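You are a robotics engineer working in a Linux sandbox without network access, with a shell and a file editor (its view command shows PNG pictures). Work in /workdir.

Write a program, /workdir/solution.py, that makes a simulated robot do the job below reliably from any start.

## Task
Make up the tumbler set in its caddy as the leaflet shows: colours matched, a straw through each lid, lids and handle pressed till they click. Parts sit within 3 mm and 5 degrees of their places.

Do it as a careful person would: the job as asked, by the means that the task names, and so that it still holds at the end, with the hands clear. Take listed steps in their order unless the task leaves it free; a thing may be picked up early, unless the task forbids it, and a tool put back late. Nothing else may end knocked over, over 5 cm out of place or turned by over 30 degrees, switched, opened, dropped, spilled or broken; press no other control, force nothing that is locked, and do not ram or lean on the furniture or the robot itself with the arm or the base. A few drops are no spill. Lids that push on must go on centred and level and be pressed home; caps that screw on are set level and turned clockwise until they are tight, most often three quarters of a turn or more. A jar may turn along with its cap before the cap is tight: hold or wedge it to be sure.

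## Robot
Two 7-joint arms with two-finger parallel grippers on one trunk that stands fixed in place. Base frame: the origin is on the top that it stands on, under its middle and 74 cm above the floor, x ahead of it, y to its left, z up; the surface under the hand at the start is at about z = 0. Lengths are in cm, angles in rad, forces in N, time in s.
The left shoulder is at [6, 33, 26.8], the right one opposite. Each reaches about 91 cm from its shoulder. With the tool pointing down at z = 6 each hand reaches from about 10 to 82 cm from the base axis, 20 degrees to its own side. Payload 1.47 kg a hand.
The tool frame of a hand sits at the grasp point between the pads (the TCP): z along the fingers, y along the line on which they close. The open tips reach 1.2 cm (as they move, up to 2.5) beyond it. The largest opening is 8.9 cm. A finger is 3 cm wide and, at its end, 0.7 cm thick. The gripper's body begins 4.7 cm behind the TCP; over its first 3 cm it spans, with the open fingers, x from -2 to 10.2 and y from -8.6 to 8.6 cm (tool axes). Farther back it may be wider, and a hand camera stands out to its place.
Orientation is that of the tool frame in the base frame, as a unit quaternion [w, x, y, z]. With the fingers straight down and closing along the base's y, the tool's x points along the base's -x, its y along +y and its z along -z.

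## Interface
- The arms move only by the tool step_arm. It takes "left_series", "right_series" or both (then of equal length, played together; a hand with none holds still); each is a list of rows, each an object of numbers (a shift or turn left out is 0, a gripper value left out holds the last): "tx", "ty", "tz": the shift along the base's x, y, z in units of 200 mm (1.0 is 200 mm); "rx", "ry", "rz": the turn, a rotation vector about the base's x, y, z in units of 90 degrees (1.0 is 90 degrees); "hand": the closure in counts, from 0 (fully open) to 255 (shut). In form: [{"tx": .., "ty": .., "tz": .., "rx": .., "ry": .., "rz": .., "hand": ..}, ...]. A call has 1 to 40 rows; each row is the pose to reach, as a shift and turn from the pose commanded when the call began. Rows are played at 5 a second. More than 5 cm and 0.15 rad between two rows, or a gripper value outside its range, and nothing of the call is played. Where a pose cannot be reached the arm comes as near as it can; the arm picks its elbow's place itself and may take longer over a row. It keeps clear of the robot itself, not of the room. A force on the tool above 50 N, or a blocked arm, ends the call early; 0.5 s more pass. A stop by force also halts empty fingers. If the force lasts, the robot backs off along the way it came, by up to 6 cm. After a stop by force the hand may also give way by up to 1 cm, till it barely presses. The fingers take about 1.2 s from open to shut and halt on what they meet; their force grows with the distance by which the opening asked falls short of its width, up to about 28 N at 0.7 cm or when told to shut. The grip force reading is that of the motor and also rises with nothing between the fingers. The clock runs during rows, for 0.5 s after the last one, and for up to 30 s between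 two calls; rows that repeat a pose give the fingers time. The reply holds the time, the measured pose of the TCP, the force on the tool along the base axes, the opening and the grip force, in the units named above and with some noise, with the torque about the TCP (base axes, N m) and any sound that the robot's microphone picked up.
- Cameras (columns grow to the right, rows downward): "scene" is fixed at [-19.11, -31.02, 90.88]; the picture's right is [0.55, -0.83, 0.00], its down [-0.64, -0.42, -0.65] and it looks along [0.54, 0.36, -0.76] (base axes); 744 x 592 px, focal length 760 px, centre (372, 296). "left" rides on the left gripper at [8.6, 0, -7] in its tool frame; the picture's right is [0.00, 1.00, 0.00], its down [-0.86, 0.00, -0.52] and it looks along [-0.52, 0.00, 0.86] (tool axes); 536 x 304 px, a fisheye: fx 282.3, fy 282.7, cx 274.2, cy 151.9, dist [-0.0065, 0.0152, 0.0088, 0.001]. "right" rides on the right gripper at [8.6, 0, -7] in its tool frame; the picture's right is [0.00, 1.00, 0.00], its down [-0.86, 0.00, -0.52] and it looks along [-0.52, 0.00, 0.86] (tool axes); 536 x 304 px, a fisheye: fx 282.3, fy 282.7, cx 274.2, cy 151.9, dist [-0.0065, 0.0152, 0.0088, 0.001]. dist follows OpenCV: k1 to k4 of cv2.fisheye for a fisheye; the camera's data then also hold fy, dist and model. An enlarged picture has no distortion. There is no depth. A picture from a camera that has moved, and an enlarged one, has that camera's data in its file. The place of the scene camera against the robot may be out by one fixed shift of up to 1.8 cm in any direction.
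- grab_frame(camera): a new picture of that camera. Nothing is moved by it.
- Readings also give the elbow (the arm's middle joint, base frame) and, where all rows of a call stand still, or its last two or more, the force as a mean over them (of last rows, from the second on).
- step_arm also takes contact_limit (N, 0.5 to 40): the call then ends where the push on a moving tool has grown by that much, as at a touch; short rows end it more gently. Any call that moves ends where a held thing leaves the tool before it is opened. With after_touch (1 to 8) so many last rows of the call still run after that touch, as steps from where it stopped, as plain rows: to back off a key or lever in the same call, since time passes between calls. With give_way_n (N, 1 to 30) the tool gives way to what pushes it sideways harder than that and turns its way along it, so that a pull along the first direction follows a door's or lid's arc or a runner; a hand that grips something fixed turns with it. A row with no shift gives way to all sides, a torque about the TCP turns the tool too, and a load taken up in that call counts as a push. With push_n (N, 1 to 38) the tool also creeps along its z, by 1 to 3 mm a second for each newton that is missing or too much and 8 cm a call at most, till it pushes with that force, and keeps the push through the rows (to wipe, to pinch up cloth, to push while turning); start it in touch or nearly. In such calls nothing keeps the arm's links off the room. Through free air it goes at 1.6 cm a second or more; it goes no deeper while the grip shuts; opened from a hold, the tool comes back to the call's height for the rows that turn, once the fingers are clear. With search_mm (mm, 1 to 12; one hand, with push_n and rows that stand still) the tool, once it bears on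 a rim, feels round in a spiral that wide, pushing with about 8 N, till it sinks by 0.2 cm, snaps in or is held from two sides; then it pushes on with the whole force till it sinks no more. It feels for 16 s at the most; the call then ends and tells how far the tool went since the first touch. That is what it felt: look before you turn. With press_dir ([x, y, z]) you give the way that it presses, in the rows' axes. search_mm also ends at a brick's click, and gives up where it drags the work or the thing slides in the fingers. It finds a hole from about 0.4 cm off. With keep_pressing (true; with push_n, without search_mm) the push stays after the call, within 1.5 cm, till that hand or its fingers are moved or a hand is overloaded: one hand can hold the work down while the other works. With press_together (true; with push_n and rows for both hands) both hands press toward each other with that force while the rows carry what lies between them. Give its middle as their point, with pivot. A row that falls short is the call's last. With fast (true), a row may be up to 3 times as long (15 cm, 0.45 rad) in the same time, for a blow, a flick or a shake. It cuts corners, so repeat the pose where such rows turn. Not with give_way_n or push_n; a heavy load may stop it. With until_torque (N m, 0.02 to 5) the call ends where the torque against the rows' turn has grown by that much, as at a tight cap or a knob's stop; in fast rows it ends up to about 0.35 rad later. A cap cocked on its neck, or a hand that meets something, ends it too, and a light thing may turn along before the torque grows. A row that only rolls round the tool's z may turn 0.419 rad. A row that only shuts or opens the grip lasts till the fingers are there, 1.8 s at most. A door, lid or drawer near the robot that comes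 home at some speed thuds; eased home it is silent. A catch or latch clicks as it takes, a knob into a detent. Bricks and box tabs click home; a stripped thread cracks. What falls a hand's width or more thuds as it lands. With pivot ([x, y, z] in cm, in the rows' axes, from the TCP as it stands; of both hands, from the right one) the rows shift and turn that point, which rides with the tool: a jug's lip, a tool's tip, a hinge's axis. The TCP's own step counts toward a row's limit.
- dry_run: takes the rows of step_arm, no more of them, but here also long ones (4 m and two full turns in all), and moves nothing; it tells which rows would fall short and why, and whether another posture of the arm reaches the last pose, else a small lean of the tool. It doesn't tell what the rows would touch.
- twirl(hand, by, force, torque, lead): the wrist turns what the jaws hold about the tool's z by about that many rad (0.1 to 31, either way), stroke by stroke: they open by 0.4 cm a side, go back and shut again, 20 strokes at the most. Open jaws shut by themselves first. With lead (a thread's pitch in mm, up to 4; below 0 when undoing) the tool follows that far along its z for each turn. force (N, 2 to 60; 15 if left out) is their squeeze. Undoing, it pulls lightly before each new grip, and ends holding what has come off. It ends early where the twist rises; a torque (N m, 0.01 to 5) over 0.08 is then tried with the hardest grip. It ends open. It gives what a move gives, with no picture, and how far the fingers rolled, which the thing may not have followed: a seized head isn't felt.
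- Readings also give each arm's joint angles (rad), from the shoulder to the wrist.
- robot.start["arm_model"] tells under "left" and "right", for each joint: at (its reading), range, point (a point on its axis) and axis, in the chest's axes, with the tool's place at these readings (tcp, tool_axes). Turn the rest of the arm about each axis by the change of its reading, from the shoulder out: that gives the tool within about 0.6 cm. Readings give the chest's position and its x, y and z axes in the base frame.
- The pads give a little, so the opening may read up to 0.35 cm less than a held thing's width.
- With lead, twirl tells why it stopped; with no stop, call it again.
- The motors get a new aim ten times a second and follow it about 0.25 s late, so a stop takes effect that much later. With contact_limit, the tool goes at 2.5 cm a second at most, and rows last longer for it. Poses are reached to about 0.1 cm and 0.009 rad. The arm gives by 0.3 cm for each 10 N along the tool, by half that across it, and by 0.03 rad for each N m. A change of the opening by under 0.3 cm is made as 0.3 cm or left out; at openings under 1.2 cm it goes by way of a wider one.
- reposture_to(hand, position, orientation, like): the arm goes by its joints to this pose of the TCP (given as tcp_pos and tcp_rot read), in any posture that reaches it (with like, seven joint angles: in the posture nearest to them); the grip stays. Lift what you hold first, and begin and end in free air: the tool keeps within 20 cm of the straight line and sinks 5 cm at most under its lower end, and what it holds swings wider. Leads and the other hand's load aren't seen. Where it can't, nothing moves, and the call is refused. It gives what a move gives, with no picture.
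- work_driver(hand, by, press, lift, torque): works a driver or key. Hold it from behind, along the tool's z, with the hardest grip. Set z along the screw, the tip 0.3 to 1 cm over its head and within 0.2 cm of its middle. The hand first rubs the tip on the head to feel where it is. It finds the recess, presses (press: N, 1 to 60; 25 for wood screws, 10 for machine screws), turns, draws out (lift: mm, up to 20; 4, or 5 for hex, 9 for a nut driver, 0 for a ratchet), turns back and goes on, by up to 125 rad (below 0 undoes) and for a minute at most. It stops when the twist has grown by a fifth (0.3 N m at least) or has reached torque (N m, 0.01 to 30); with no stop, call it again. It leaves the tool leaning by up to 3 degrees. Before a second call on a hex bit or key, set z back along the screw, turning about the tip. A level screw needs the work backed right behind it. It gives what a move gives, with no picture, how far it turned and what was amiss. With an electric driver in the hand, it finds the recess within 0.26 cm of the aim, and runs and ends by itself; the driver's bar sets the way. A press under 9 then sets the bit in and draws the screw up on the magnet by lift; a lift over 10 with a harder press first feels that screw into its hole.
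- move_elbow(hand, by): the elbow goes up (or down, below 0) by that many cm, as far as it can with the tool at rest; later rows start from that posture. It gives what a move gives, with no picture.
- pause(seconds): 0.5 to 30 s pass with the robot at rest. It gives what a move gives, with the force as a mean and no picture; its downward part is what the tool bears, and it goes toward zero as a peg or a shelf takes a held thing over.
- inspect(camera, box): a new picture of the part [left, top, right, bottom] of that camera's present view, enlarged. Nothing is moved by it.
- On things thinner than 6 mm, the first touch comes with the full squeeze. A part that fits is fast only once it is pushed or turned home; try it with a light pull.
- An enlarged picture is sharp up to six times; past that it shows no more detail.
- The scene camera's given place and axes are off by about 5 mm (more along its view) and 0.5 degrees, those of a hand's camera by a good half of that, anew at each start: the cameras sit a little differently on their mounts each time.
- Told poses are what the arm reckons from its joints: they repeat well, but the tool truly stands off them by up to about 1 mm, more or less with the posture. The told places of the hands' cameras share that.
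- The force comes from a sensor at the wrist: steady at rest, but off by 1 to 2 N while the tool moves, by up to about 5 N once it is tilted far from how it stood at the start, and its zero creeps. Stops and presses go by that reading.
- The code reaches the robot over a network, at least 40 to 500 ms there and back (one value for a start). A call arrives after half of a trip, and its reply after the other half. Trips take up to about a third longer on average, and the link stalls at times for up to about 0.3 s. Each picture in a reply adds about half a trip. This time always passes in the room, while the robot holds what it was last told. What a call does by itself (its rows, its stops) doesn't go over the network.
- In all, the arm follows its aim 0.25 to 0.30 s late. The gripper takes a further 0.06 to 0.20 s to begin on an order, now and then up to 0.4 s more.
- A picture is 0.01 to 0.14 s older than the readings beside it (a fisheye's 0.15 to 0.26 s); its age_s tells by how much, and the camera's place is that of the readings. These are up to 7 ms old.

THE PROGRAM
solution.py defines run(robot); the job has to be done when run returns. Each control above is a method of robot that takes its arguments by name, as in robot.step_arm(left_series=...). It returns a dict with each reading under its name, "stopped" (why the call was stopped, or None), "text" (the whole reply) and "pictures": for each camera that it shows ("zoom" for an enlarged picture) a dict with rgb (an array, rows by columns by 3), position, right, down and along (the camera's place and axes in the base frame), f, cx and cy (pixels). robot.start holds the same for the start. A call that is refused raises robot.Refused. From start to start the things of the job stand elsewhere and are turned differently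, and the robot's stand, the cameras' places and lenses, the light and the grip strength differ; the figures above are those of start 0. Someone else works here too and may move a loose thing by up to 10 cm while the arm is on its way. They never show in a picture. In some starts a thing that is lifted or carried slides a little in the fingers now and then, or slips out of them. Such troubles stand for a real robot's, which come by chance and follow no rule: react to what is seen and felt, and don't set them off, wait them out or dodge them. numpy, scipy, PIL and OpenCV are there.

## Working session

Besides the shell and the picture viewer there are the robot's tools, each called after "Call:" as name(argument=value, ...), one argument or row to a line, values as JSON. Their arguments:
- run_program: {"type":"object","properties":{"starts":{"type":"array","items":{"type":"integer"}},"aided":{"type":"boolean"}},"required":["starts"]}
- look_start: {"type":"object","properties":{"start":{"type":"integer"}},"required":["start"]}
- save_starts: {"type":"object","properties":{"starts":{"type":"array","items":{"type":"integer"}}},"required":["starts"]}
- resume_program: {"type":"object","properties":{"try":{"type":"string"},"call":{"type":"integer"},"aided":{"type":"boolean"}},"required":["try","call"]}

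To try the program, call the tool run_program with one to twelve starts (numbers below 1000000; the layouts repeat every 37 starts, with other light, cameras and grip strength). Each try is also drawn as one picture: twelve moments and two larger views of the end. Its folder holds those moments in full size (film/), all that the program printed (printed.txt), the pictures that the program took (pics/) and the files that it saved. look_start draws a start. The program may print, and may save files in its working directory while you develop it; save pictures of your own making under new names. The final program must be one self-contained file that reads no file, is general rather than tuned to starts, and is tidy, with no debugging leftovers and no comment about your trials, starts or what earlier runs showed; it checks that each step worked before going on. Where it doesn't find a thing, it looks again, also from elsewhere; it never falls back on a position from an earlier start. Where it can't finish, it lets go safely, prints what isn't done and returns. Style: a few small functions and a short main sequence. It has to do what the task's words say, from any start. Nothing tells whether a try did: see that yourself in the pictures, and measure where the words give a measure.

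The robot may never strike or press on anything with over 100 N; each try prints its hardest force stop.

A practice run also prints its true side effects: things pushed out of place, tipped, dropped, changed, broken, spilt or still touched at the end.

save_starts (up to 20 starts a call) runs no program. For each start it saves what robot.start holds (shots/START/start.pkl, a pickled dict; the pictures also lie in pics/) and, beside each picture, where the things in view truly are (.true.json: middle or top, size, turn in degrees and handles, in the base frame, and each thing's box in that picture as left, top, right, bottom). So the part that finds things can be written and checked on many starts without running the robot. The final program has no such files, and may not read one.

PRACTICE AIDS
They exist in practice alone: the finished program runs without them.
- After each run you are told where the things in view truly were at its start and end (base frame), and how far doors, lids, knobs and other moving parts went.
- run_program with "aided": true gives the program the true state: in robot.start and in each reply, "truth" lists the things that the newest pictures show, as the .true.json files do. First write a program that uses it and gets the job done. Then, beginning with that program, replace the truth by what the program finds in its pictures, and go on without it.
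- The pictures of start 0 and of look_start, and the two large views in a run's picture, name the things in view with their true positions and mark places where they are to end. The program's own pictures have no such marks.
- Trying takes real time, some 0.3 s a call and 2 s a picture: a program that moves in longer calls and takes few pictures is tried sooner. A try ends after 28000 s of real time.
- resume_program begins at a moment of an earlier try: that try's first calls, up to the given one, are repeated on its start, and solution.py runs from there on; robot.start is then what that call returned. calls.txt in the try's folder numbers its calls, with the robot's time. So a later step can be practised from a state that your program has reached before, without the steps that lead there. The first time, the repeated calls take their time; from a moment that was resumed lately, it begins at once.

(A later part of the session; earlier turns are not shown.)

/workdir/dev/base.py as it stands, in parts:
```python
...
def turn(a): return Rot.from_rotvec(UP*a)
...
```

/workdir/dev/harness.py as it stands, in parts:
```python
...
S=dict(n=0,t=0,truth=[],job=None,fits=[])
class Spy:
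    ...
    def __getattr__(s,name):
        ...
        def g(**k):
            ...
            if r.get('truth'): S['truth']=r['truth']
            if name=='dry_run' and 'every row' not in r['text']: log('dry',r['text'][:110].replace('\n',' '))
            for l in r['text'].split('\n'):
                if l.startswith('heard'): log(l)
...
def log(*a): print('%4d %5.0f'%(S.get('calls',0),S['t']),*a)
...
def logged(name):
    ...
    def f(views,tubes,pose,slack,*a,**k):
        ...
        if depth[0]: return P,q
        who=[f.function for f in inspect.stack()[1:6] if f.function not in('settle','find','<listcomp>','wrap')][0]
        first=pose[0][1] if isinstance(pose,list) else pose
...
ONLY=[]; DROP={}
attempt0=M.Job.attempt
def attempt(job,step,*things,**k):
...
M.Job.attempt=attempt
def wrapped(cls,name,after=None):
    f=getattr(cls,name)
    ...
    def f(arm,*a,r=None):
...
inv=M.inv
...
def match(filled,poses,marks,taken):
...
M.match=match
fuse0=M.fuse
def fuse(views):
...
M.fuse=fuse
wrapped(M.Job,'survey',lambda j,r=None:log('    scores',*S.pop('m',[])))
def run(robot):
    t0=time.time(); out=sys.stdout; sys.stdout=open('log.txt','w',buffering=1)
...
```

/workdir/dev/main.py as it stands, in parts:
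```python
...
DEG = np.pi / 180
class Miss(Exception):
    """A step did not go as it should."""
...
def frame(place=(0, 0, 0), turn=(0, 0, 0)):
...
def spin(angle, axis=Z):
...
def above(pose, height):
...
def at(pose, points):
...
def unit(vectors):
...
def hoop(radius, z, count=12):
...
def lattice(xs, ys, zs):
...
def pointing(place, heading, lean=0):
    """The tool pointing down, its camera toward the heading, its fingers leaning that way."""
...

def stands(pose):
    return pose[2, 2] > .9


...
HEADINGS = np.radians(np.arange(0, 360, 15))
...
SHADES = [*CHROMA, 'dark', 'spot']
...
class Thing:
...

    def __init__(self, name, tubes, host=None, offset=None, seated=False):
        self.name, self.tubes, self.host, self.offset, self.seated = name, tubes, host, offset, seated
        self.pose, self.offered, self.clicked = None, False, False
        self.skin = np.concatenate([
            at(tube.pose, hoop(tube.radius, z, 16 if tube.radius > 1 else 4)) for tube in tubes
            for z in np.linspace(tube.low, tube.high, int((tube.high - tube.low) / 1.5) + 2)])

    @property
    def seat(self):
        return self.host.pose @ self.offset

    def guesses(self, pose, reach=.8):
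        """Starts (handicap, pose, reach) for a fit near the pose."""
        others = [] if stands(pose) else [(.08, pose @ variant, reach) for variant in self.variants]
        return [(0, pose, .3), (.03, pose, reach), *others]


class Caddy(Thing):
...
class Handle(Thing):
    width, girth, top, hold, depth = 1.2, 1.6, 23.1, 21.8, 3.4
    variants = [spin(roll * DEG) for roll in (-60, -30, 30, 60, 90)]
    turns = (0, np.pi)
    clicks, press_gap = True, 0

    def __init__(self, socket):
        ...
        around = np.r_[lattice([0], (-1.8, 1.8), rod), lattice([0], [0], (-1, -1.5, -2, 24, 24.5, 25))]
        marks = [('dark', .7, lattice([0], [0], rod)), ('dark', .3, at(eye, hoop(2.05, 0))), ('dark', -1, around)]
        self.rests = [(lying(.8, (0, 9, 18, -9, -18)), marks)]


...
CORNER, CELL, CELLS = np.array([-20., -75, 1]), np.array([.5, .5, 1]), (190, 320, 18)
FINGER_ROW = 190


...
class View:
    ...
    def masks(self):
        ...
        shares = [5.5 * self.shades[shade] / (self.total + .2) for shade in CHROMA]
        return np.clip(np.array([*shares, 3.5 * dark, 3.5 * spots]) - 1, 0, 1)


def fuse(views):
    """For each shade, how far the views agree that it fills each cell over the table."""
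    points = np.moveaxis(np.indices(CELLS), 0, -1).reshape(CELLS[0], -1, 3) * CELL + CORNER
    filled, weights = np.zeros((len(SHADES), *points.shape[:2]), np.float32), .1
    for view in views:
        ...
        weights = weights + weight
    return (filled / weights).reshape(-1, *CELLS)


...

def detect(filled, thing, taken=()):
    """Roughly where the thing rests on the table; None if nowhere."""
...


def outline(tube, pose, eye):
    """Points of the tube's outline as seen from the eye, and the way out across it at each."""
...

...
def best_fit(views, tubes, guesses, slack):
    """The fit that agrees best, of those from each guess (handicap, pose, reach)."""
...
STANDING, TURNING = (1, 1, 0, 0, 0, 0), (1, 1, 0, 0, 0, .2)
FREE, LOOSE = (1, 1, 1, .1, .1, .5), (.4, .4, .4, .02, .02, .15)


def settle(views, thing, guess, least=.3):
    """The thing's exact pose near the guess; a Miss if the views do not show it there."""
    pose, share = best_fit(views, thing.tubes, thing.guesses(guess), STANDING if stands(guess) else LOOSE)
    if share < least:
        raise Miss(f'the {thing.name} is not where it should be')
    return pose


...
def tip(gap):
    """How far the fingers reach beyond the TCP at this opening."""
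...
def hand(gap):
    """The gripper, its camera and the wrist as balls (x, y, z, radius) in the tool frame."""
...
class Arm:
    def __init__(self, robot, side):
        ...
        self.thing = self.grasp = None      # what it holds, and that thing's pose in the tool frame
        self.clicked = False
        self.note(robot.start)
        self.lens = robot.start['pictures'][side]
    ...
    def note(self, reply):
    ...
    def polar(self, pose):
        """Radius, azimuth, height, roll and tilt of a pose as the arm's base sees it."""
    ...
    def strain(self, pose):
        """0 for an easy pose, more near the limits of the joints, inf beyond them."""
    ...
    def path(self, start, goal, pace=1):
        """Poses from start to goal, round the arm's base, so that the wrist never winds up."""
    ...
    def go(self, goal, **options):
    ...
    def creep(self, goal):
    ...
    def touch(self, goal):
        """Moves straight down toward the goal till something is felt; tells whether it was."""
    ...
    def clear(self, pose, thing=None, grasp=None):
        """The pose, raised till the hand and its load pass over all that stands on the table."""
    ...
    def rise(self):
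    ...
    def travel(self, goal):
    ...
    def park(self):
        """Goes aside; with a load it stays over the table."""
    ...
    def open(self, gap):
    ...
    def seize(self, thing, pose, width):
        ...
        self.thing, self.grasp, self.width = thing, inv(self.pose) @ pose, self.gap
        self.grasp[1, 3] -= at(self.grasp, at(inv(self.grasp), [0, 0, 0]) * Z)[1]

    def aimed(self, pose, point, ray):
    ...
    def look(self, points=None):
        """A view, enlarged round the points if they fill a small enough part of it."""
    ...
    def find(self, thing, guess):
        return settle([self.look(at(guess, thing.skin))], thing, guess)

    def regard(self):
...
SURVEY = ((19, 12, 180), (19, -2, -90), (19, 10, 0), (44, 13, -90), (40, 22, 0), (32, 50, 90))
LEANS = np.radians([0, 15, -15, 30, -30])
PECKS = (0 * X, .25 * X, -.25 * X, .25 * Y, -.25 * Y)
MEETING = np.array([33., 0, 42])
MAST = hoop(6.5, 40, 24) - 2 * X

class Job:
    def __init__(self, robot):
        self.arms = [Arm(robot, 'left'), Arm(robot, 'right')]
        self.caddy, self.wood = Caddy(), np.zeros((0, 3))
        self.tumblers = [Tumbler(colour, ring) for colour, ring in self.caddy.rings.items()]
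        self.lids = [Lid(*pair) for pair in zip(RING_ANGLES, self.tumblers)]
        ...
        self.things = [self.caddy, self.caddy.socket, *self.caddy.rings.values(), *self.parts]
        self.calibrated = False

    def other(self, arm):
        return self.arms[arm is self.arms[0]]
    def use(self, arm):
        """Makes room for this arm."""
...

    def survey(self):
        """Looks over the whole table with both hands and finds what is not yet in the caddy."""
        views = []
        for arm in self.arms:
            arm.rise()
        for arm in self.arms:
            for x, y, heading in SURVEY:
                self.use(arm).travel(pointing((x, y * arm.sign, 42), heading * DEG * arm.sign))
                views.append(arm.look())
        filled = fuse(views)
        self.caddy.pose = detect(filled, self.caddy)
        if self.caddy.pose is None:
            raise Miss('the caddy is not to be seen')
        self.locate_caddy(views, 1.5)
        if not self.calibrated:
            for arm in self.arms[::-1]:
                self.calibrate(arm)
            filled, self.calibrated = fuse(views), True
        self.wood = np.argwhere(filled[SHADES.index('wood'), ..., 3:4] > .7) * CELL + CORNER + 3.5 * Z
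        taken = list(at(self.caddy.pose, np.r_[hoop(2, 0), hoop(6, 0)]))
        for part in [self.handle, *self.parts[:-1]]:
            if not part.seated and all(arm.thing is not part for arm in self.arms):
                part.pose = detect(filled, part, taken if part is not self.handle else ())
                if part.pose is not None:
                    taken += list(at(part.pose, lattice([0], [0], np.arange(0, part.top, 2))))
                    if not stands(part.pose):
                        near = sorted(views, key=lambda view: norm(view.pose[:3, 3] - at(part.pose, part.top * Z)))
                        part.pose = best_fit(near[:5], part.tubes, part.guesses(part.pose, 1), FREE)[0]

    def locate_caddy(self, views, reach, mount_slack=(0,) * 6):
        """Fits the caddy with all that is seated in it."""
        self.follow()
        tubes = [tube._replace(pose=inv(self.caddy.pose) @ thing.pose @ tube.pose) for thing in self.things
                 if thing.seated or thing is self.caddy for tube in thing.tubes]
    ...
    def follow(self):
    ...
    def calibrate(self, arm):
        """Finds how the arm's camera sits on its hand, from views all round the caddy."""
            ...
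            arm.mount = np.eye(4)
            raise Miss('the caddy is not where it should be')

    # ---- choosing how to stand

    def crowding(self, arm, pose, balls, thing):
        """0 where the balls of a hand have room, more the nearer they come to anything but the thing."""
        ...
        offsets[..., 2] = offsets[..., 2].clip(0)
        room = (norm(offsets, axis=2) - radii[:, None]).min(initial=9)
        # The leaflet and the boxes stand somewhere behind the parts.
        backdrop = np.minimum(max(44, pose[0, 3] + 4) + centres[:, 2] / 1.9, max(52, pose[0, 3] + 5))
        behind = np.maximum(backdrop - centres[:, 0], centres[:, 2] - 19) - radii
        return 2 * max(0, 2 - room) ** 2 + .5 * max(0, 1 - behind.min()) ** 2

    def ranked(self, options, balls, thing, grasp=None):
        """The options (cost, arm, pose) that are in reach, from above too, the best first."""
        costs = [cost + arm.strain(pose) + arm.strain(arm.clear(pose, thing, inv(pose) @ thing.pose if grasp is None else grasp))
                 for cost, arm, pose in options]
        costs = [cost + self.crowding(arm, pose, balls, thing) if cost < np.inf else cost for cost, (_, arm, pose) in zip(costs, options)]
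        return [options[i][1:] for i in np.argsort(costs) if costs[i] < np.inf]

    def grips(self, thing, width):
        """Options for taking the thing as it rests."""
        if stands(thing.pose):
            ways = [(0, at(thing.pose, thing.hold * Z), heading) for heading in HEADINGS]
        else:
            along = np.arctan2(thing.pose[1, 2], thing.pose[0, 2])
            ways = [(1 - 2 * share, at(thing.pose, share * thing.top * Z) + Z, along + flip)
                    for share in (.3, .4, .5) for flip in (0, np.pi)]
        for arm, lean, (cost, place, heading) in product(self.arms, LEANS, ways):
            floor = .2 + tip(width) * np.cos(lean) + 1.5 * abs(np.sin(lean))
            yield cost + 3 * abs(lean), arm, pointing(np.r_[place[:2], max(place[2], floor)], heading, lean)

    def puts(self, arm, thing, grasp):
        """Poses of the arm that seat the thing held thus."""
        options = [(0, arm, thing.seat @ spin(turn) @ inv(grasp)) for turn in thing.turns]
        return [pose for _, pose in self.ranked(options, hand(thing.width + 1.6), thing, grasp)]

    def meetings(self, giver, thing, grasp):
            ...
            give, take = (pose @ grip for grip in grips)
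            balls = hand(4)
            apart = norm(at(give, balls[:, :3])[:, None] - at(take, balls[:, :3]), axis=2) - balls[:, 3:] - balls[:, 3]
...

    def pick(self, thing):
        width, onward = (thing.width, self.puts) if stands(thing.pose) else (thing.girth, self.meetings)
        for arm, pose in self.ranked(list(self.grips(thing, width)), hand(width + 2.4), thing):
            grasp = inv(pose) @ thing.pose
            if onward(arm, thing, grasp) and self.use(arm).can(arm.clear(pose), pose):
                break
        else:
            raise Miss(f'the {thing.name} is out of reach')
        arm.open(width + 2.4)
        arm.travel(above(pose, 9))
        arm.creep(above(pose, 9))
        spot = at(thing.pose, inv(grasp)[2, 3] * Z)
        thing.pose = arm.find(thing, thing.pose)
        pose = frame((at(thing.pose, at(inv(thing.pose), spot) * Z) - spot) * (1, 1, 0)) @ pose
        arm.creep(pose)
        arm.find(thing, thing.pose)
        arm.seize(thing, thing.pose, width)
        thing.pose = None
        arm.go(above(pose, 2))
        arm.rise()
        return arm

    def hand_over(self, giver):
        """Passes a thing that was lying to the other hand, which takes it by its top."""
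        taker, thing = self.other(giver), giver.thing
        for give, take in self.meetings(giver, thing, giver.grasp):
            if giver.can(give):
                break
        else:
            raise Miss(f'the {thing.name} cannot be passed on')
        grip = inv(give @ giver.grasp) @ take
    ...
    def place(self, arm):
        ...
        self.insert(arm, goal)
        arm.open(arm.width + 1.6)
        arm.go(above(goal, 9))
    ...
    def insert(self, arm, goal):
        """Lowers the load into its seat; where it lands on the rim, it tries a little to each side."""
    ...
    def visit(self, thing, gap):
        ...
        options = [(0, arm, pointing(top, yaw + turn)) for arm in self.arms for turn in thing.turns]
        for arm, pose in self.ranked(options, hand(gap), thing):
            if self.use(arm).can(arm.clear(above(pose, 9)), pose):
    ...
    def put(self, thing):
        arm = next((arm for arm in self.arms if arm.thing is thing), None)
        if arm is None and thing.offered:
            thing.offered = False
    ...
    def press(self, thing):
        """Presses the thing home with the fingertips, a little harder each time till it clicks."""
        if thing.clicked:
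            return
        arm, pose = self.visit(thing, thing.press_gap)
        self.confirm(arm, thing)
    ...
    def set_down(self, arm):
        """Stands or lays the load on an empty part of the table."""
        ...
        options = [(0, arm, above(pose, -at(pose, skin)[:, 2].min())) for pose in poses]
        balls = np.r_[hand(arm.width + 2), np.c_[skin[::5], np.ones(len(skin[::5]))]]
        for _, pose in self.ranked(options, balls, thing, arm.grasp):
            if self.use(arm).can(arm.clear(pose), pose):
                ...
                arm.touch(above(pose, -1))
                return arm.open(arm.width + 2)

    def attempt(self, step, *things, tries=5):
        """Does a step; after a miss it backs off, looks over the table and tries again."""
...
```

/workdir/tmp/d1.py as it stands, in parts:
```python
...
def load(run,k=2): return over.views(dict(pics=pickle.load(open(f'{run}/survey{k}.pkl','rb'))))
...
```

```bash
cd /workdir && python - <<'EOF'
s=open('dev/main.py').read()
def rep(a,b,n=1):
    global s
    assert s.count(a)==n,(a,s.count(a))
    s=s.replace(a,b)
def between(a,b,new):
    global s
    i=s.index(a); j=s.index(b,i) if b else len(s)
    s=s[:i]+new+s[j:]
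rep('''        self.pose, self.offered, self.clicked = None, False, False
        self.skin = np.concatenate([
            at(tube.pose, hoop(tube.radius, z, 16 if tube.radius > 1 else 4)) for tube in tubes
''','''        self.pose, self.offered, self.clicked, self.tried = None, False, False, []
        self.skin = np.concatenate([
            at(tube.pose, hoop(tube.radius, z, int(4 * tube.radius) + 4)) for tube in tubes
''')
rep('''    def guesses(self''','''    @property
    def done(self):
        return self.seated and (self.clicked or not self.clicks)

    def guesses(self''')
rep('''    variants = [spin(roll * DEG) for roll in (-60, -30, 30, 60, 90)]
''','')
rep('''        marks = [('dark', .7, lattice([0], [0], rod)), ('dark', .3, at(eye, hoop(2.05, 0))), ('dark', -1, around)]
''','''        marks = [('dark', .7, lattice([0], [0], rod)), ('dark', .5, at(eye, hoop(2.05, 0))),
                 ('dark', -.2, [eye[:3, 3]]), ('dark', -1, around)]
''')
rep('FREE, LOOSE = (1, 1, 1, .1, .1, .5), (.4, .4, .4, .02, .02, .15)','FREE, LOOSE = (1, 1, 1, .1, .1, .05), (.4, .4, .4, .02, .02, .1)')
rep('''FINGER_ROW = 190
''','''GRID = np.moveaxis(np.indices(CELLS), 0, -1) * CELL + CORNER
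FAR = 58                # the leaflet and the boxes, but no parts, stand farther ahead than this
FINGER_ROW = 190        # the fingers fill a hand camera's picture from this row down
''')
rep('''    points = np.moveaxis(np.indices(CELLS), 0, -1).reshape(CELLS[0], -1, 3) * CELL + CORNER
''','''    points = GRID.reshape(CELLS[0], -1, 3)
''')
rep("    return (filled / weights).reshape(-1, *CELLS)","    return (filled / weights * (points[..., 0] < FAR)).reshape(-1, *CELLS)")
between('    def survey(self):','    def locate_caddy','''    def survey(self):
        """Looks over the whole table with both hands and finds the caddy and the loose parts."""
        views = []
        for arm in self.arms:
            arm.rise()
        for arm, (x, y, heading) in product(self.arms, SURVEY):
            self.use(arm).travel(pointing((x, y * arm.sign, 42), heading * DEG * arm.sign))
            views.append(arm.look())
        self.caddy.pose = detect(fuse(views), self.caddy)
        if self.caddy.pose is None:
            raise Miss('the caddy is not to be seen')
        self.locate_caddy(views, 1.5)
        for arm in self.arms[::-1]:
            if not arm.calibrated:
                self.calibrate(arm)
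        self.locate_parts(views)

    def locate_parts(self, views):
        filled = fuse(views)
        self.wood = GRID[..., 3, :][filled[SHADES.index('wood'), ..., 3] > .5] + .5 * Z
        filled[SHADES.index('dark'), norm((GRID - self.caddy.pose[:3, 3])[..., :2], axis=-1) < 10] *= .4
        taken = list(at(self.caddy.pose, np.r_[hoop(2, 0), hoop(6, 0)]))
        for part in [self.handle, *self.parts[:-1]]:
            if part.seated or self.holder(part):
                continue
            part.pose = detect(filled, part, () if part is self.handle else taken)
            if part.pose is not None:
                taken += list(at(part.pose, lattice([0], [0], np.arange(0, part.top, 2))))
            if part.pose is not None and not stands(part.pose):
                near = sorted(views, key=lambda view: norm(view.pose[:3, 3] - at(part.pose, part.top * Z)))
                part.pose = best_fit(near[:5], part.tubes, part.guesses(part.pose, 1), FREE)[0]

''')
rep('''            raise Miss('the caddy is not where it should be')
''','''            raise Miss('the caddy is not where it should be')
        arm.calibrated = True
''')
rep('''        self.calibrated = False

''','''
    def holder(self, thing):
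        return next((arm for arm in self.arms if arm.thing is thing), None)

''')
rep('''        self.clicked = False
        self.note(robot.start)''','''        self.clicked = self.calibrated = False
        self.note(robot.start)''')
rep('''        room = (norm(offsets, axis=2) - radii[:, None]).min(initial=9)
''','''        room = (norm(offsets, axis=2) - radii[:, None]).min(1, initial=2)
''')
rep("return 2 * max(0, 2 - room) ** 2 +","return 1.5 * norm((2 - room) ** 2) +")
between('    def ranked(self','    def puts(self','''    def ranked(self, options, balls, thing, grasp=None):
        """The options (cost, arm, pose) that are in reach, from above too, with their full cost; the best first."""
        kept = []
        for cost, arm, pose in options:
            raised = arm.clear(pose, thing, inv(pose) @ thing.pose if grasp is None else grasp)
            cost += arm.strain(pose) + arm.strain(raised)
            if cost < np.inf:
                kept.append((cost + self.crowding(arm, pose, balls, thing), arm, pose))
        return sorted(kept, key=lambda option: option[0])

    def picks(self, thing):
        """Options for taking the thing as it rests; grips that have failed before come later."""
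        options = [(cost + 3 * sum(norm(at(pose - old, (5, 0, -8))) < 3 for old in thing.tried), arm, pose)
                   for cost, pose in grips(thing) for arm in self.arms]
        return self.ranked(options, hand(thing.span + LEEWAY), thing)

''')
rep('''        return [pose for _, pose in self.ranked(options, hand(thing.width + 1.6), thing, grasp)]''',
    '''        return [pose for *_, pose in self.ranked(options, hand(thing.width + LEEWAY), thing, grasp)]''')
rep('balls = hand(4)','balls = hand(thing.width + 3)')
rep('''    @property
    def done(self)''','''    @property
    def span(self):
        """How wide it is between the fingers, taken as it rests."""
        return self.width if stands(self.pose) else self.girth

    @property
    def done(self)''')
rep('''class Job:
''','''def grips(thing):
    """Poses in which a hand can take the thing as it rests, each with a cost."""
    ways = [(0, thing.hold, 0, heading, 0) for heading in HEADINGS]
    if not stands(thing.pose):
        along = np.arctan2(thing.pose[1, 2], thing.pose[0, 2])
        sways = (0, .35, -.35) if thing.girth > 3 else (0,)
        ways = [(abs(2 * share - 1) + 4 * abs(sway), share * thing.top, 1, along + flip, sway)
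                for share, flip, sway in product((.1, .2, .3, .4, .5, .6), (0, np.pi), sways)]
    tips = lattice((-1.5, 1.5), np.array((-1, 1)) * (thing.span + LEEWAY + 1.4) / 2, [tip(thing.span)])
    for lean, (cost, height, lift, heading, sway) in product(LEANS, ways):
        pose = pointing(at(thing.pose, height * Z), heading, lean) @ spin(sway, X)
        up = unit(Z - pose[:3, 1] * pose[2, 1])
        yield cost + 3 * abs(lean), frame(up * max(lift, (.2 - at(pose, tips)[:, 2].min()) / up[2])) @ pose


class Job:
''')
rep('MEETING = ','LEEWAY = 1.8            # how much wider than a thing the fingers open round it\nMEETING = ')
between('    def pick(self','    def hand_over','''    def pick(self, thing):
        onward = self.puts if stands(thing.pose) else self.meetings
        for _, arm, pose in self.picks(thing):
            if onward(arm, thing, inv(pose) @ thing.pose) and self.use(arm).can(arm.clear(pose), pose):
                break
        else:
            raise Miss(f'the {thing.name} is out of reach')
        thing.tried.append(pose)
        arm.open(thing.span + LEEWAY)
        arm.travel(above(pose, 9))
        arm.creep(above(pose, 9))
        before, thing.pose = on_axis(thing.pose, pose[:3, 3]), arm.find(thing, thing.pose)
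        pose = frame((on_axis(thing.pose, before) - before) * (1, 1, 0)) @ pose
        arm.creep(above(pose, .8))
        if arm.touch(pose):
            arm.go(above(arm.pose, .3))
        arm.find(thing, thing.pose)
        arm.seize(thing, thing.pose, thing.span)
        self.lift(arm)
        return arm

    def lift(self, arm):
        """Lifts the load, one that was lying a little away from its neighbours."""
        thing, balls = arm.thing, arm.balls()
        ways = [frame(shift) @ arm.pose for shift in [2 * Z, *(() if stands(thing.pose) else hoop(1, 2, 8))]]
        thing.pose = None
        arm.go(min(ways, key=lambda pose: self.crowding(arm, pose, balls, thing)))
        arm.rise()

''')
rep('''def stands(pose):''','''def on_axis(pose, point):
    """The nearest point on the pose's z axis."""
    return at(pose, at(inv(pose), point) * Z)


def stands(pose):''')
rep('''        self.grasp[1, 3] -= at(self.grasp, at(inv(self.grasp), [0, 0, 0]) * Z)[1]
''','''        self.grasp[1, 3] -= on_axis(self.grasp, [0, 0, 0])[1]

    def balls(self):
        """The hand with its load, as balls in the tool frame."""
        skin = at(self.grasp, self.thing.skin[::5])
        return np.r_[hand(self.width + LEEWAY), np.c_[skin, np.full(len(skin), .3)]]
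''')
rep('arm.open(arm.width + 1.6)','arm.open(arm.width + LEEWAY)')
rep('for arm, pose in self.ranked(options, hand(gap), thing):','for _, arm, pose in self.ranked(options, hand(gap), thing):')
rep('''        arm = next((arm for arm in self.arms if arm.thing is thing), None)
        if arm is None and''','''        arm = self.holder(thing)
        if arm is None and''')
rep('''        if thing.clicked:
            return
        arm, pose = self.visit''','''        arm, pose = self.visit''')
rep('''        balls = np.r_[hand(arm.width + 2), np.c_[skin[::5], np.ones(len(skin[::5]))]]
        for _, pose in self.ranked(options, balls, thing, arm.grasp):''','''        for *_, pose in self.ranked(options, arm.balls(), thing, arm.grasp):''')
rep('return arm.open(arm.width + 2)','return arm.open(arm.width + LEEWAY)')
between('    def attempt(self',None,'''    def turn(self, part):
        """0 for a part that is under way, 1 for one that is free to take, 2 for one that is hemmed in or lost."""
        if part.offered or self.holder(part):
            return 0
        return 1 if part.pose is not None and any(cost < 8 for cost, *_ in self.picks(part)) else 2

    def advance(self, parts):
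        """Does the next step with these parts."""
        part = min((part for part in parts if not part.done), key=self.turn)
        self.press(part) if part.seated else self.put(part)

    def work(self, parts, tries=7):
        """Puts in all these parts; after a miss it backs off, looks over the table and tries again."""
        for again in range(tries):
            try:
                for arm in self.arms:
                    if again and not arm.thing:
                        arm.open(arm.gap + 2)
                if self.lost:
                    self.survey()
                self.lost = False
                while not all(part.done for part in parts):
                    self.advance(parts)
                return True
            except (Miss, self.robot.Refused) as miss:
                print('Trouble:', miss)
                self.lost = again % 2 or not isinstance(miss, Misfit)
        return False

    def finish(self):
        """Puts down whatever is still held and takes the hands away."""
        for arm in self.arms:
            with suppress(Miss, self.robot.Refused):
                if arm.thing:
                    self.set_down(arm)
                arm.park()


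def run(robot):
    job = Job(robot)
    for parts in (job.tumblers, job.lids, job.straws, [job.handle]):
        if not job.work(parts):
            break
    job.finish()
    missing = [part.name for part in job.parts if not part.done]
    print('Not done: ' + ', '.join(missing) if missing else 'The set is made up.')
''')
rep('''        self.arms = [Arm(robot, 'left'), Arm(robot, 'right')]
        self.caddy, self.wood = Caddy(), np.zeros((0, 3))
''','''        self.robot, self.arms = robot, [Arm(robot, 'left'), Arm(robot, 'right')]
        self.caddy, self.wood, self.lost = Caddy(), np.zeros((0, 3)), True
''')
open('dev/main.py','w').write(s)

s=open('dev/harness.py').read()
between('attempt0=M.Job.attempt','def wrapped','''work0=M.Job.work
def work(job,parts,**k):
    return work0(job,[p for p in parts if not ONLY or any(o in p.name for o in ONLY)],**k)
M.Job.work=work
''')
rep("log('dry',r['text'][:110].replace('\\n',' '))","log('dry',S.get('can'),r['text'][:110].replace('\\n',' '))")
rep('''def run(robot):''','''can0=M.Arm.can
def can(arm,*goals):
    S['can']=' '.join('(r%.0f az%.0f z%.0f roll%.0f t%.0f,%.0f)'%tuple((arm.polar(g)*(1,57.3,1,57.3,57.3,57.3,0))[:6]) for g in (arm.pose,*goals)); return can0(arm,*goals)
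M.Arm.can=can
picks0=M.Job.picks
def picks(job,thing):
    r=picks0(job,thing)
    if 'pick' in [f.function for f in inspect.stack()[1:3]]: log('    costs',np.array([c for c,*_ in r[:5]]))
    return r
M.Job.picks=picks
def run(robot):''')
between('fuse0=M.fuse',"wrapped(M.Job,'survey',lambda",'''parts0=M.Job.locate_parts
def parts(job,views):
    S['k']=S.get('k',0)+1; pickle.dump([(v.lens,v.arm.tint,v.arm.mount) for v in views],open('survey%d.pkl'%S['k'],'wb')); return parts0(job,views)
M.Job.locate_parts=parts
''')
open('dev/harness.py','w').write(s)
EOF
cat > tmp/d2.py <<'EOF'
import sys,glob,time,numpy as np,pickle
sys.path.insert(0,'/workdir/dev'); sys.path.insert(0,'/workdir/tmp'); import main as M
from d1 import load
from truth import truth
from multiprocessing import Pool
class R: pass
def job_for(run,k):
    st=int(run.split('start')[1])%37; r=R(); r.start=pickle.load(open(f'/workdir/shots/{st}/start.pkl','rb'))
    j=M.Job(r); V=load(run,k); j.caddy.pose=M.detect(M.fuse(V),j.caddy); j.locate_caddy(V,1.5); j.locate_parts(V); return j,V,st
def one(run):
    sc=[]; m0=M.match
    def m(*a): r=m0(*a); sc.append(r[0]); return r
    M.match=m
    j,V,st=job_for(run,2 if run[5:8]<'020' else 1); M.match=m0
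    T=[t for t in truth(st) if 'handle' in t['name']]; h=j.handle; mid=M.at(h.pose,11.55*M.Z)
    F=M.fuse(V); F[4,M.norm((M.GRID-j.caddy.pose[:3,3])[...,:2],axis=-1)<10]*=.4
    other=M.match(F,*h.rests[0],M.at(h.pose,M.lattice([0],[0],range(-2,26,2))))[0]
    flip=M.match(F,[p for p in h.rests[0][0] if p[:3,2]@h.pose[:3,2]<-.9],h.rests[0][1],())[0]
    for p in j.parts[:-1]: p.seated=True
    j.follow(); t0=time.time(); o=j.picks(h)
    return '%s score %.2f other %.2f flip %.2f err %s ringz %.2f roll %.0f costs %s share %.2f t%.1f'%(run,sc[1],other,flip,mid-T[0]['centre'] if T else None,M.at(h.pose,20.6*M.Z)[2],np.degrees(np.arcsin(h.pose[2,1])),np.array([c for c,*_ in o[:3]]),M.at(M.inv(h.pose),o[0][2][:3,3])[2]/23.1,time.time()-t0)
if __name__=='__main__':
    print('\n'.join(Pool(4).map(one,sorted(sum([glob.glob(a) for a in sys.argv[1:]],[])))))
EOF
python tmp/d2.py 'runs/019_start*' runs/018_start16 runs/018_start32
```

```text
runs/018_start16 score 0.97 other 0.43 flip 0.63 err [ 0.12 -0.32 -0.12] ringz 0.52 roll 1 costs [0.52 1.07 1.07] share 0.60 t0.1
runs/018_start32 score 1.01 other 0.49 flip 0.65 err [-0.16  0.05 -0.09] ringz 0.59 roll -0 costs [1.22 1.7  1.82] share 0.60 t0.1
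runs/019_start10 score 0.95 other 0.45 flip 0.59 err [-0.04  0.   -0.32] ringz 0.62 roll 1 costs [0.8  1.01 1.38] share 0.60 t0.1
runs/019_start11 score 0.89 other 0.49 flip 0.55 err [-0.17 -0.22 -0.37] ringz 0.46 roll 1 costs [0.04 0.24 0.45] share 0.50 t0.1
runs/019_start17 score 0.75 other 0.43 flip 0.53 err [0.21 0.08 0.08] ringz 0.75 roll 1 costs [1.25 1.37 1.6 ] share 0.10 t0.2
runs/019_start2 score 0.80 other 0.63 flip 0.64 err [-0.14 -0.12 -0.07] ringz 0.69 roll 0 costs [4.84 5.56 5.71] share 0.10 t0.2
runs/019_start20 score 0.76 other 0.52 flip 0.61 err [-0.25  0.26 -0.92] ringz -0.63 roll 0 costs [0.05 0.26 0.5 ] share 0.49 t0.1
runs/019_start23 score 0.95 other 0.57 flip 0.62 err [ 0.02  0.08 -0.16] ringz 0.65 roll 0 costs [0.41 0.57 0.59] share 0.50 t0.1
runs/019_start26 score 0.92 other 0.47 flip 0.58 err [ 0.03  0.07 -0.25] ringz 0.59 roll -1 costs [0.65 0.79 0.99] share 0.60 t0.1
runs/019_start28 score 0.91 other 0.52 flip 0.62 err [ 0.31  0.12 -0.53] ringz 0.17 roll -1 costs [1.09 1.55 1.59] share 0.20 t0.1
runs/019_start34 score 0.97 other 0.58 flip 0.58 err [-0.08 -0.12 -0.02] ringz 1.02 roll 0 costs [0.79 1.33 1.43] share 0.50 t0.2
runs/019_start35 score 0.66 other 0.53 flip 0.46 err [-0.    0.03  0.02] ringz 0.76 roll 0 costs [4.56 5.49 7.29] share 0.40 t0.2
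runs/019_start6 score 0.96 other 0.52 flip 0.62 err [-0.04 -0.13 -0.09] ringz 0.71 roll 1 costs [0.16 0.34 0.57] share 0.50 t0.1
runs/019_start8 score 0.96 other 0.54 flip 0.67 err [ 0.08 -0.17  0.09] ringz 0.76 roll 0 costs [1.06 1.16 1.39] share 0.60 t0.1
```

```bash
cd /workdir && sed -i 's/^    other=M.match(F,\*h.rests\[0\],\(.*\))\[0\]$/    other,OP=M.match(F,*h.rests[0],\1)/; s/return .%s score %.2f other %.2f flip/return str(OP[:3,3])+str(OP[:3,2])+'"'"'%s score %.2f other %.2f flip/' tmp/d2.py && python tmp/d2.py 'runs/019_start*' | cut -c1-110
```

```text
[ 57.  -14.    0.8][0.   0.99 0.16]runs/019_start10 score 0.95 other 0.45 flip 0.59 err [-0.04  0.   -0.32] ri
[ 56.5 -13.    0.8][-0.05  0.99  0.16]runs/019_start11 score 0.89 other 0.49 flip 0.55 err [-0.17 -0.22 -0.37]
[44.    1.    3.93][ 0.35 -0.92 -0.16]runs/019_start17 score 0.75 other 0.43 flip 0.53 err [0.21 0.08 0.08] ri
[ 39.5  -24.5    3.93][-0.26 -0.95 -0.16]runs/019_start2 score 0.80 other 0.63 flip 0.64 err [-0.14 -0.12 -0.0
[42.   6.   0.8][-0. -1.  0.]runs/019_start20 score 0.76 other 0.52 flip 0.61 err [-0.25  0.26 -0.92] ringz -0
[ 38.   -21.     6.98][ 0.05 -0.95 -0.31]runs/019_start23 score 0.95 other 0.57 flip 0.62 err [ 0.02  0.08 -0.
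[ 38.   -10.     3.93][-0.   -0.99 -0.16]runs/019_start26 score 0.92 other 0.47 flip 0.58 err [ 0.03  0.07 -0.
[ 39.5  -23.     3.93][-0.26  0.95 -0.16]runs/019_start28 score 0.91 other 0.52 flip 0.62 err [ 0.31  0.12 -0.
[ 39.  -43.5   0.8][0. 1. 0.]runs/019_start34 score 0.97 other 0.58 flip 0.58 err [-0.08 -0.12 -0.02] ringz 1.
[ 33.5 -34.5   0.8][0.5  0.87 0.  ]runs/019_start35 score 0.66 other 0.53 flip 0.46 err [-0.    0.03  0.02] ri
[56.5 -7.5  0.8][-0.05  0.99  0.16]runs/019_start6 score 0.96 other 0.52 flip 0.62 err [-0.04 -0.13 -0.09] rin
[56.5 -8.5  0.8][-0.05  0.99  0.16]runs/019_start8 score 0.96 other 0.54 flip 0.67 err [ 0.08 -0.17  0.09] rin
```

```bash
cd /workdir && cp dev/main.py /tmp/keep.py && for v in "3.5 * dark - .4" "4 * dark - .8"; do sed "s/3.5 \* dark,/$v,/" /tmp/keep.py > dev/main.py; echo "$v"; python tmp/d2.py 'runs/019_start*' | sed 's/.*runs/runs/' | cut -c10-80; done; cp /tmp/keep.py dev/main.py
```

```text
3.5 * dark - .4
start10 score 0.73 other 0.43 flip 0.41 err [-0.04  0.   -0.32] ringz 0
start11 score 0.71 other 0.46 flip 0.42 err [-0.17 -0.22 -0.37] ringz 0
start17 score 0.81 other 0.42 flip 0.53 err [0.21 0.08 0.08] ringz 0.75
start2 score 0.81 other 0.59 flip 0.59 err [-0.14 -0.12 -0.07] ringz 0.
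start20 score 0.70 other 0.44 flip 0.58 err [-0.25  0.26 -0.92] ringz -
start23 score 0.92 other 0.47 flip 0.62 err [ 0.03  0.08 -0.15] ringz 0
start26 score 0.97 other 0.43 flip 0.63 err [ 0.03  0.07 -0.25] ringz 0
start28 score 0.78 other 0.41 flip 0.51 err [ 0.31  0.12 -0.53] ringz 0
start34 score 0.84 other 0.46 flip 0.47 err [-0.08 -0.12 -0.02] ringz 1
start35 score 0.72 other 0.49 flip 0.50 err [0.   0.03 0.04] ringz 0.79
start6 score 0.96 other 0.48 flip 0.60 err [-0.04 -0.13 -0.09] ringz 0.
start8 score 0.98 other 0.50 flip 0.71 err [ 0.08 -0.17  0.09] ringz 0.
4 * dark - .8
start10 score 0.65 other 0.41 flip 0.35 err [-0.04  0.   -0.32] ringz 0
start11 score 0.64 other 0.41 flip 0.37 err [-0.17 -0.21 -0.36] ringz 0
start17 score 0.81 other 0.40 flip 0.55 err [0.21 0.08 0.08] ringz 0.75
start2 score 0.80 other 0.55 flip 0.55 err [-0.14 -0.12 -0.07] ringz 0.
start20 score 0.65 other 0.42 flip 0.55 err [-0.25  0.26 -0.92] ringz -
start23 score 0.89 other 0.47 flip 0.61 err [ 0.03  0.08 -0.15] ringz 0
start26 score 0.97 other 0.42 flip 0.63 err [ 0.03  0.07 -0.25] ringz 0
start28 score 0.68 other 0.40 flip 0.45 err [ 0.31  0.12 -0.53] ringz 0
start34 score 0.77 other 0.44 flip 0.43 err [-0.08 -0.12 -0.02] ringz 1
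start35 score 0.73 other 0.50 flip 0.50 err [0.   0.03 0.04] ringz 0.79
start6 score 0.92 other 0.46 flip 0.59 err [-0.04 -0.13 -0.09] ringz 0.
start8 score 0.97 other 0.49 flip 0.71 err [ 0.08 -0.17  0.09] ringz 0.
```

```bash
cd /workdir && python - <<'EOF'
s=open('dev/main.py').read()
def rep(a,b,n=1):
    global s
    assert s.count(a)==n,(a,s.count(a))
    s=s.replace(a,b)
def between(a,b,new):
    global s
    i=s.index(a); j=s.index(b,i) if b else len(s)
    s=s[:i]+new+s[j:]
between('def detect(','def outline','')
rep('''def settle(views, thing, guess, least=.3):
    """The thing's exact pose near the guess; a Miss if the views do not show it there."""
    pose, share = best_fit(views, thing.tubes, thing.guesses(guess), STANDING if stands(guess) else LOOSE)
    if share < least:
        raise Miss(f'the {thing.name} is not where it should be')
    return pose
''','''def detect(filled, views, thing, taken=()):
    """Roughly where the thing rests; None if nowhere. Where it may lie in several places, its outline decides."""
    for poses, marks in thing.rests:
        found, spent = [], list(taken)
        for _ in range(3):
            score, pose = match(filled, poses, marks, spent)
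            if score < .5:
                break
            if stands(pose):
                return pose
            spent += thing.spine(pose)
            near = sorted(views, key=lambda view: norm(view.pose[:3, 3] - at(pose, thing.top / 2 * Z)))
            pose, share = best_fit(near[:5], thing.tubes, thing.guesses(pose, 1), FREE)
            found.append((score + share, pose))
        if found:
            return max(found, key=lambda option: option[0])[1]
''')
rep('''        return settle([self.look(at(guess, thing.skin))], thing, guess)
''','''        """The thing's exact pose near the guess; a Miss if the camera does not show it there."""
        view = self.look(at(guess, thing.skin))
        pose, share = best_fit([view], thing.tubes, thing.guesses(guess), STANDING if stands(guess) else LOOSE)
        if share < .3:
            raise Miss(f'the {thing.name} is not where it should be')
        return pose
''')
rep('''    def guesses(self''','''    def spine(self, pose):
        return list(at(pose, lattice([0], [0], np.arange(0, self.top, 2))))

    def guesses(self''')
between('''            if part.seated or self.holder(part):''','    def locate_caddy','''            if not part.seated and not self.holder(part):
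                part.pose = detect(filled, views, part, () if part is self.handle else taken)
                taken += [] if part.pose is None else part.spine(part.pose)

''')
rep('detect(fuse(views), self.caddy)','detect(fuse(views), views, self.caddy)')
open('dev/main.py','w').write(s)
EOF
sed -i 's/M.detect(M.fuse(V),j.caddy)/M.detect(M.fuse(V),V,j.caddy)/' tmp/d2.py; sed -i "s/not in('settle','find'/not in('find'/" dev/harness.py
cat > tmp/d3.py <<'EOF'
from d2 import *
def one(run):
    sc=[]; m0=M.match; b0=M.best_fit
    def m(*a): r=m0(*a); sc.append('%s%d:%.2f'%(a[2][0][0][0],len(a[1]),r[0])); return r
    def b(*a): r=b0(*a); sc.append('(q%.2f)'%r[1]); return r
    M.match=m; M.best_fit=b
    j,V,st=job_for(run,2 if run[5:8]<'020' else 1); M.match=m0; M.best_fit=b0
    return run[5:]+' '+' '.join(sc[:8])
if __name__=='__main__':
    print('\n'.join(Pool(4).map(one,sorted(sum([glob.glob(a) for a in sys.argv[1:]],[])))))
EOF
python tmp/d3.py 'runs/019_start*'
```

```text
019_start10 d120:1.36 d600:0.95 (q0.52) d600:0.45 p1:0.97 g1:0.94 b1:0.83 p1:1.19
019_start11 d120:1.24 d600:0.89 (q0.57) d600:0.49 p1:1.02 g1:1.00 b1:0.96 p1:1.11
019_start17 d120:1.31 d600:0.75 (q0.44) d600:0.43 p1:1.05 g1:1.00 b1:0.93 p1:1.04
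019_start2 d120:1.08 d600:0.80 (q0.47) d600:0.63 (q0.24) d600:0.50 (q0.08) p1:1.01
019_start20 d120:1.29 d600:0.76 (q0.37) d600:0.52 (q0.12) d600:0.47 p1:0.94 g1:0.99
019_start23 d120:1.16 d600:0.95 (q0.52) d600:0.46 p1:0.99 g1:1.03 b1:0.85 p1:1.20
019_start26 d120:1.30 d600:0.92 (q0.64) d600:0.47 p1:0.97 g1:1.04 b1:0.98 p1:1.25
019_start28 d120:1.15 d600:0.91 (q0.68) d600:0.52 (q0.10) d600:0.47 p1:0.75 g1:0.99
019_start34 d120:1.35 d600:0.97 (q0.55) d600:0.58 (q0.12) d600:0.49 p1:1.01 g1:1.01
019_start35 d120:1.21 d600:0.66 (q0.49) d600:0.53 (q0.29) d600:0.49 p1:1.03 g1:0.94
019_start6 d120:1.18 d600:0.96 (q0.65) d600:0.52 (q0.21) d600:0.44 p1:0.89 g1:0.97
019_start8 d120:1.21 d600:0.96 (q0.48) d600:0.54 (q0.24) d600:0.45 p1:0.99 g1:0.92
```

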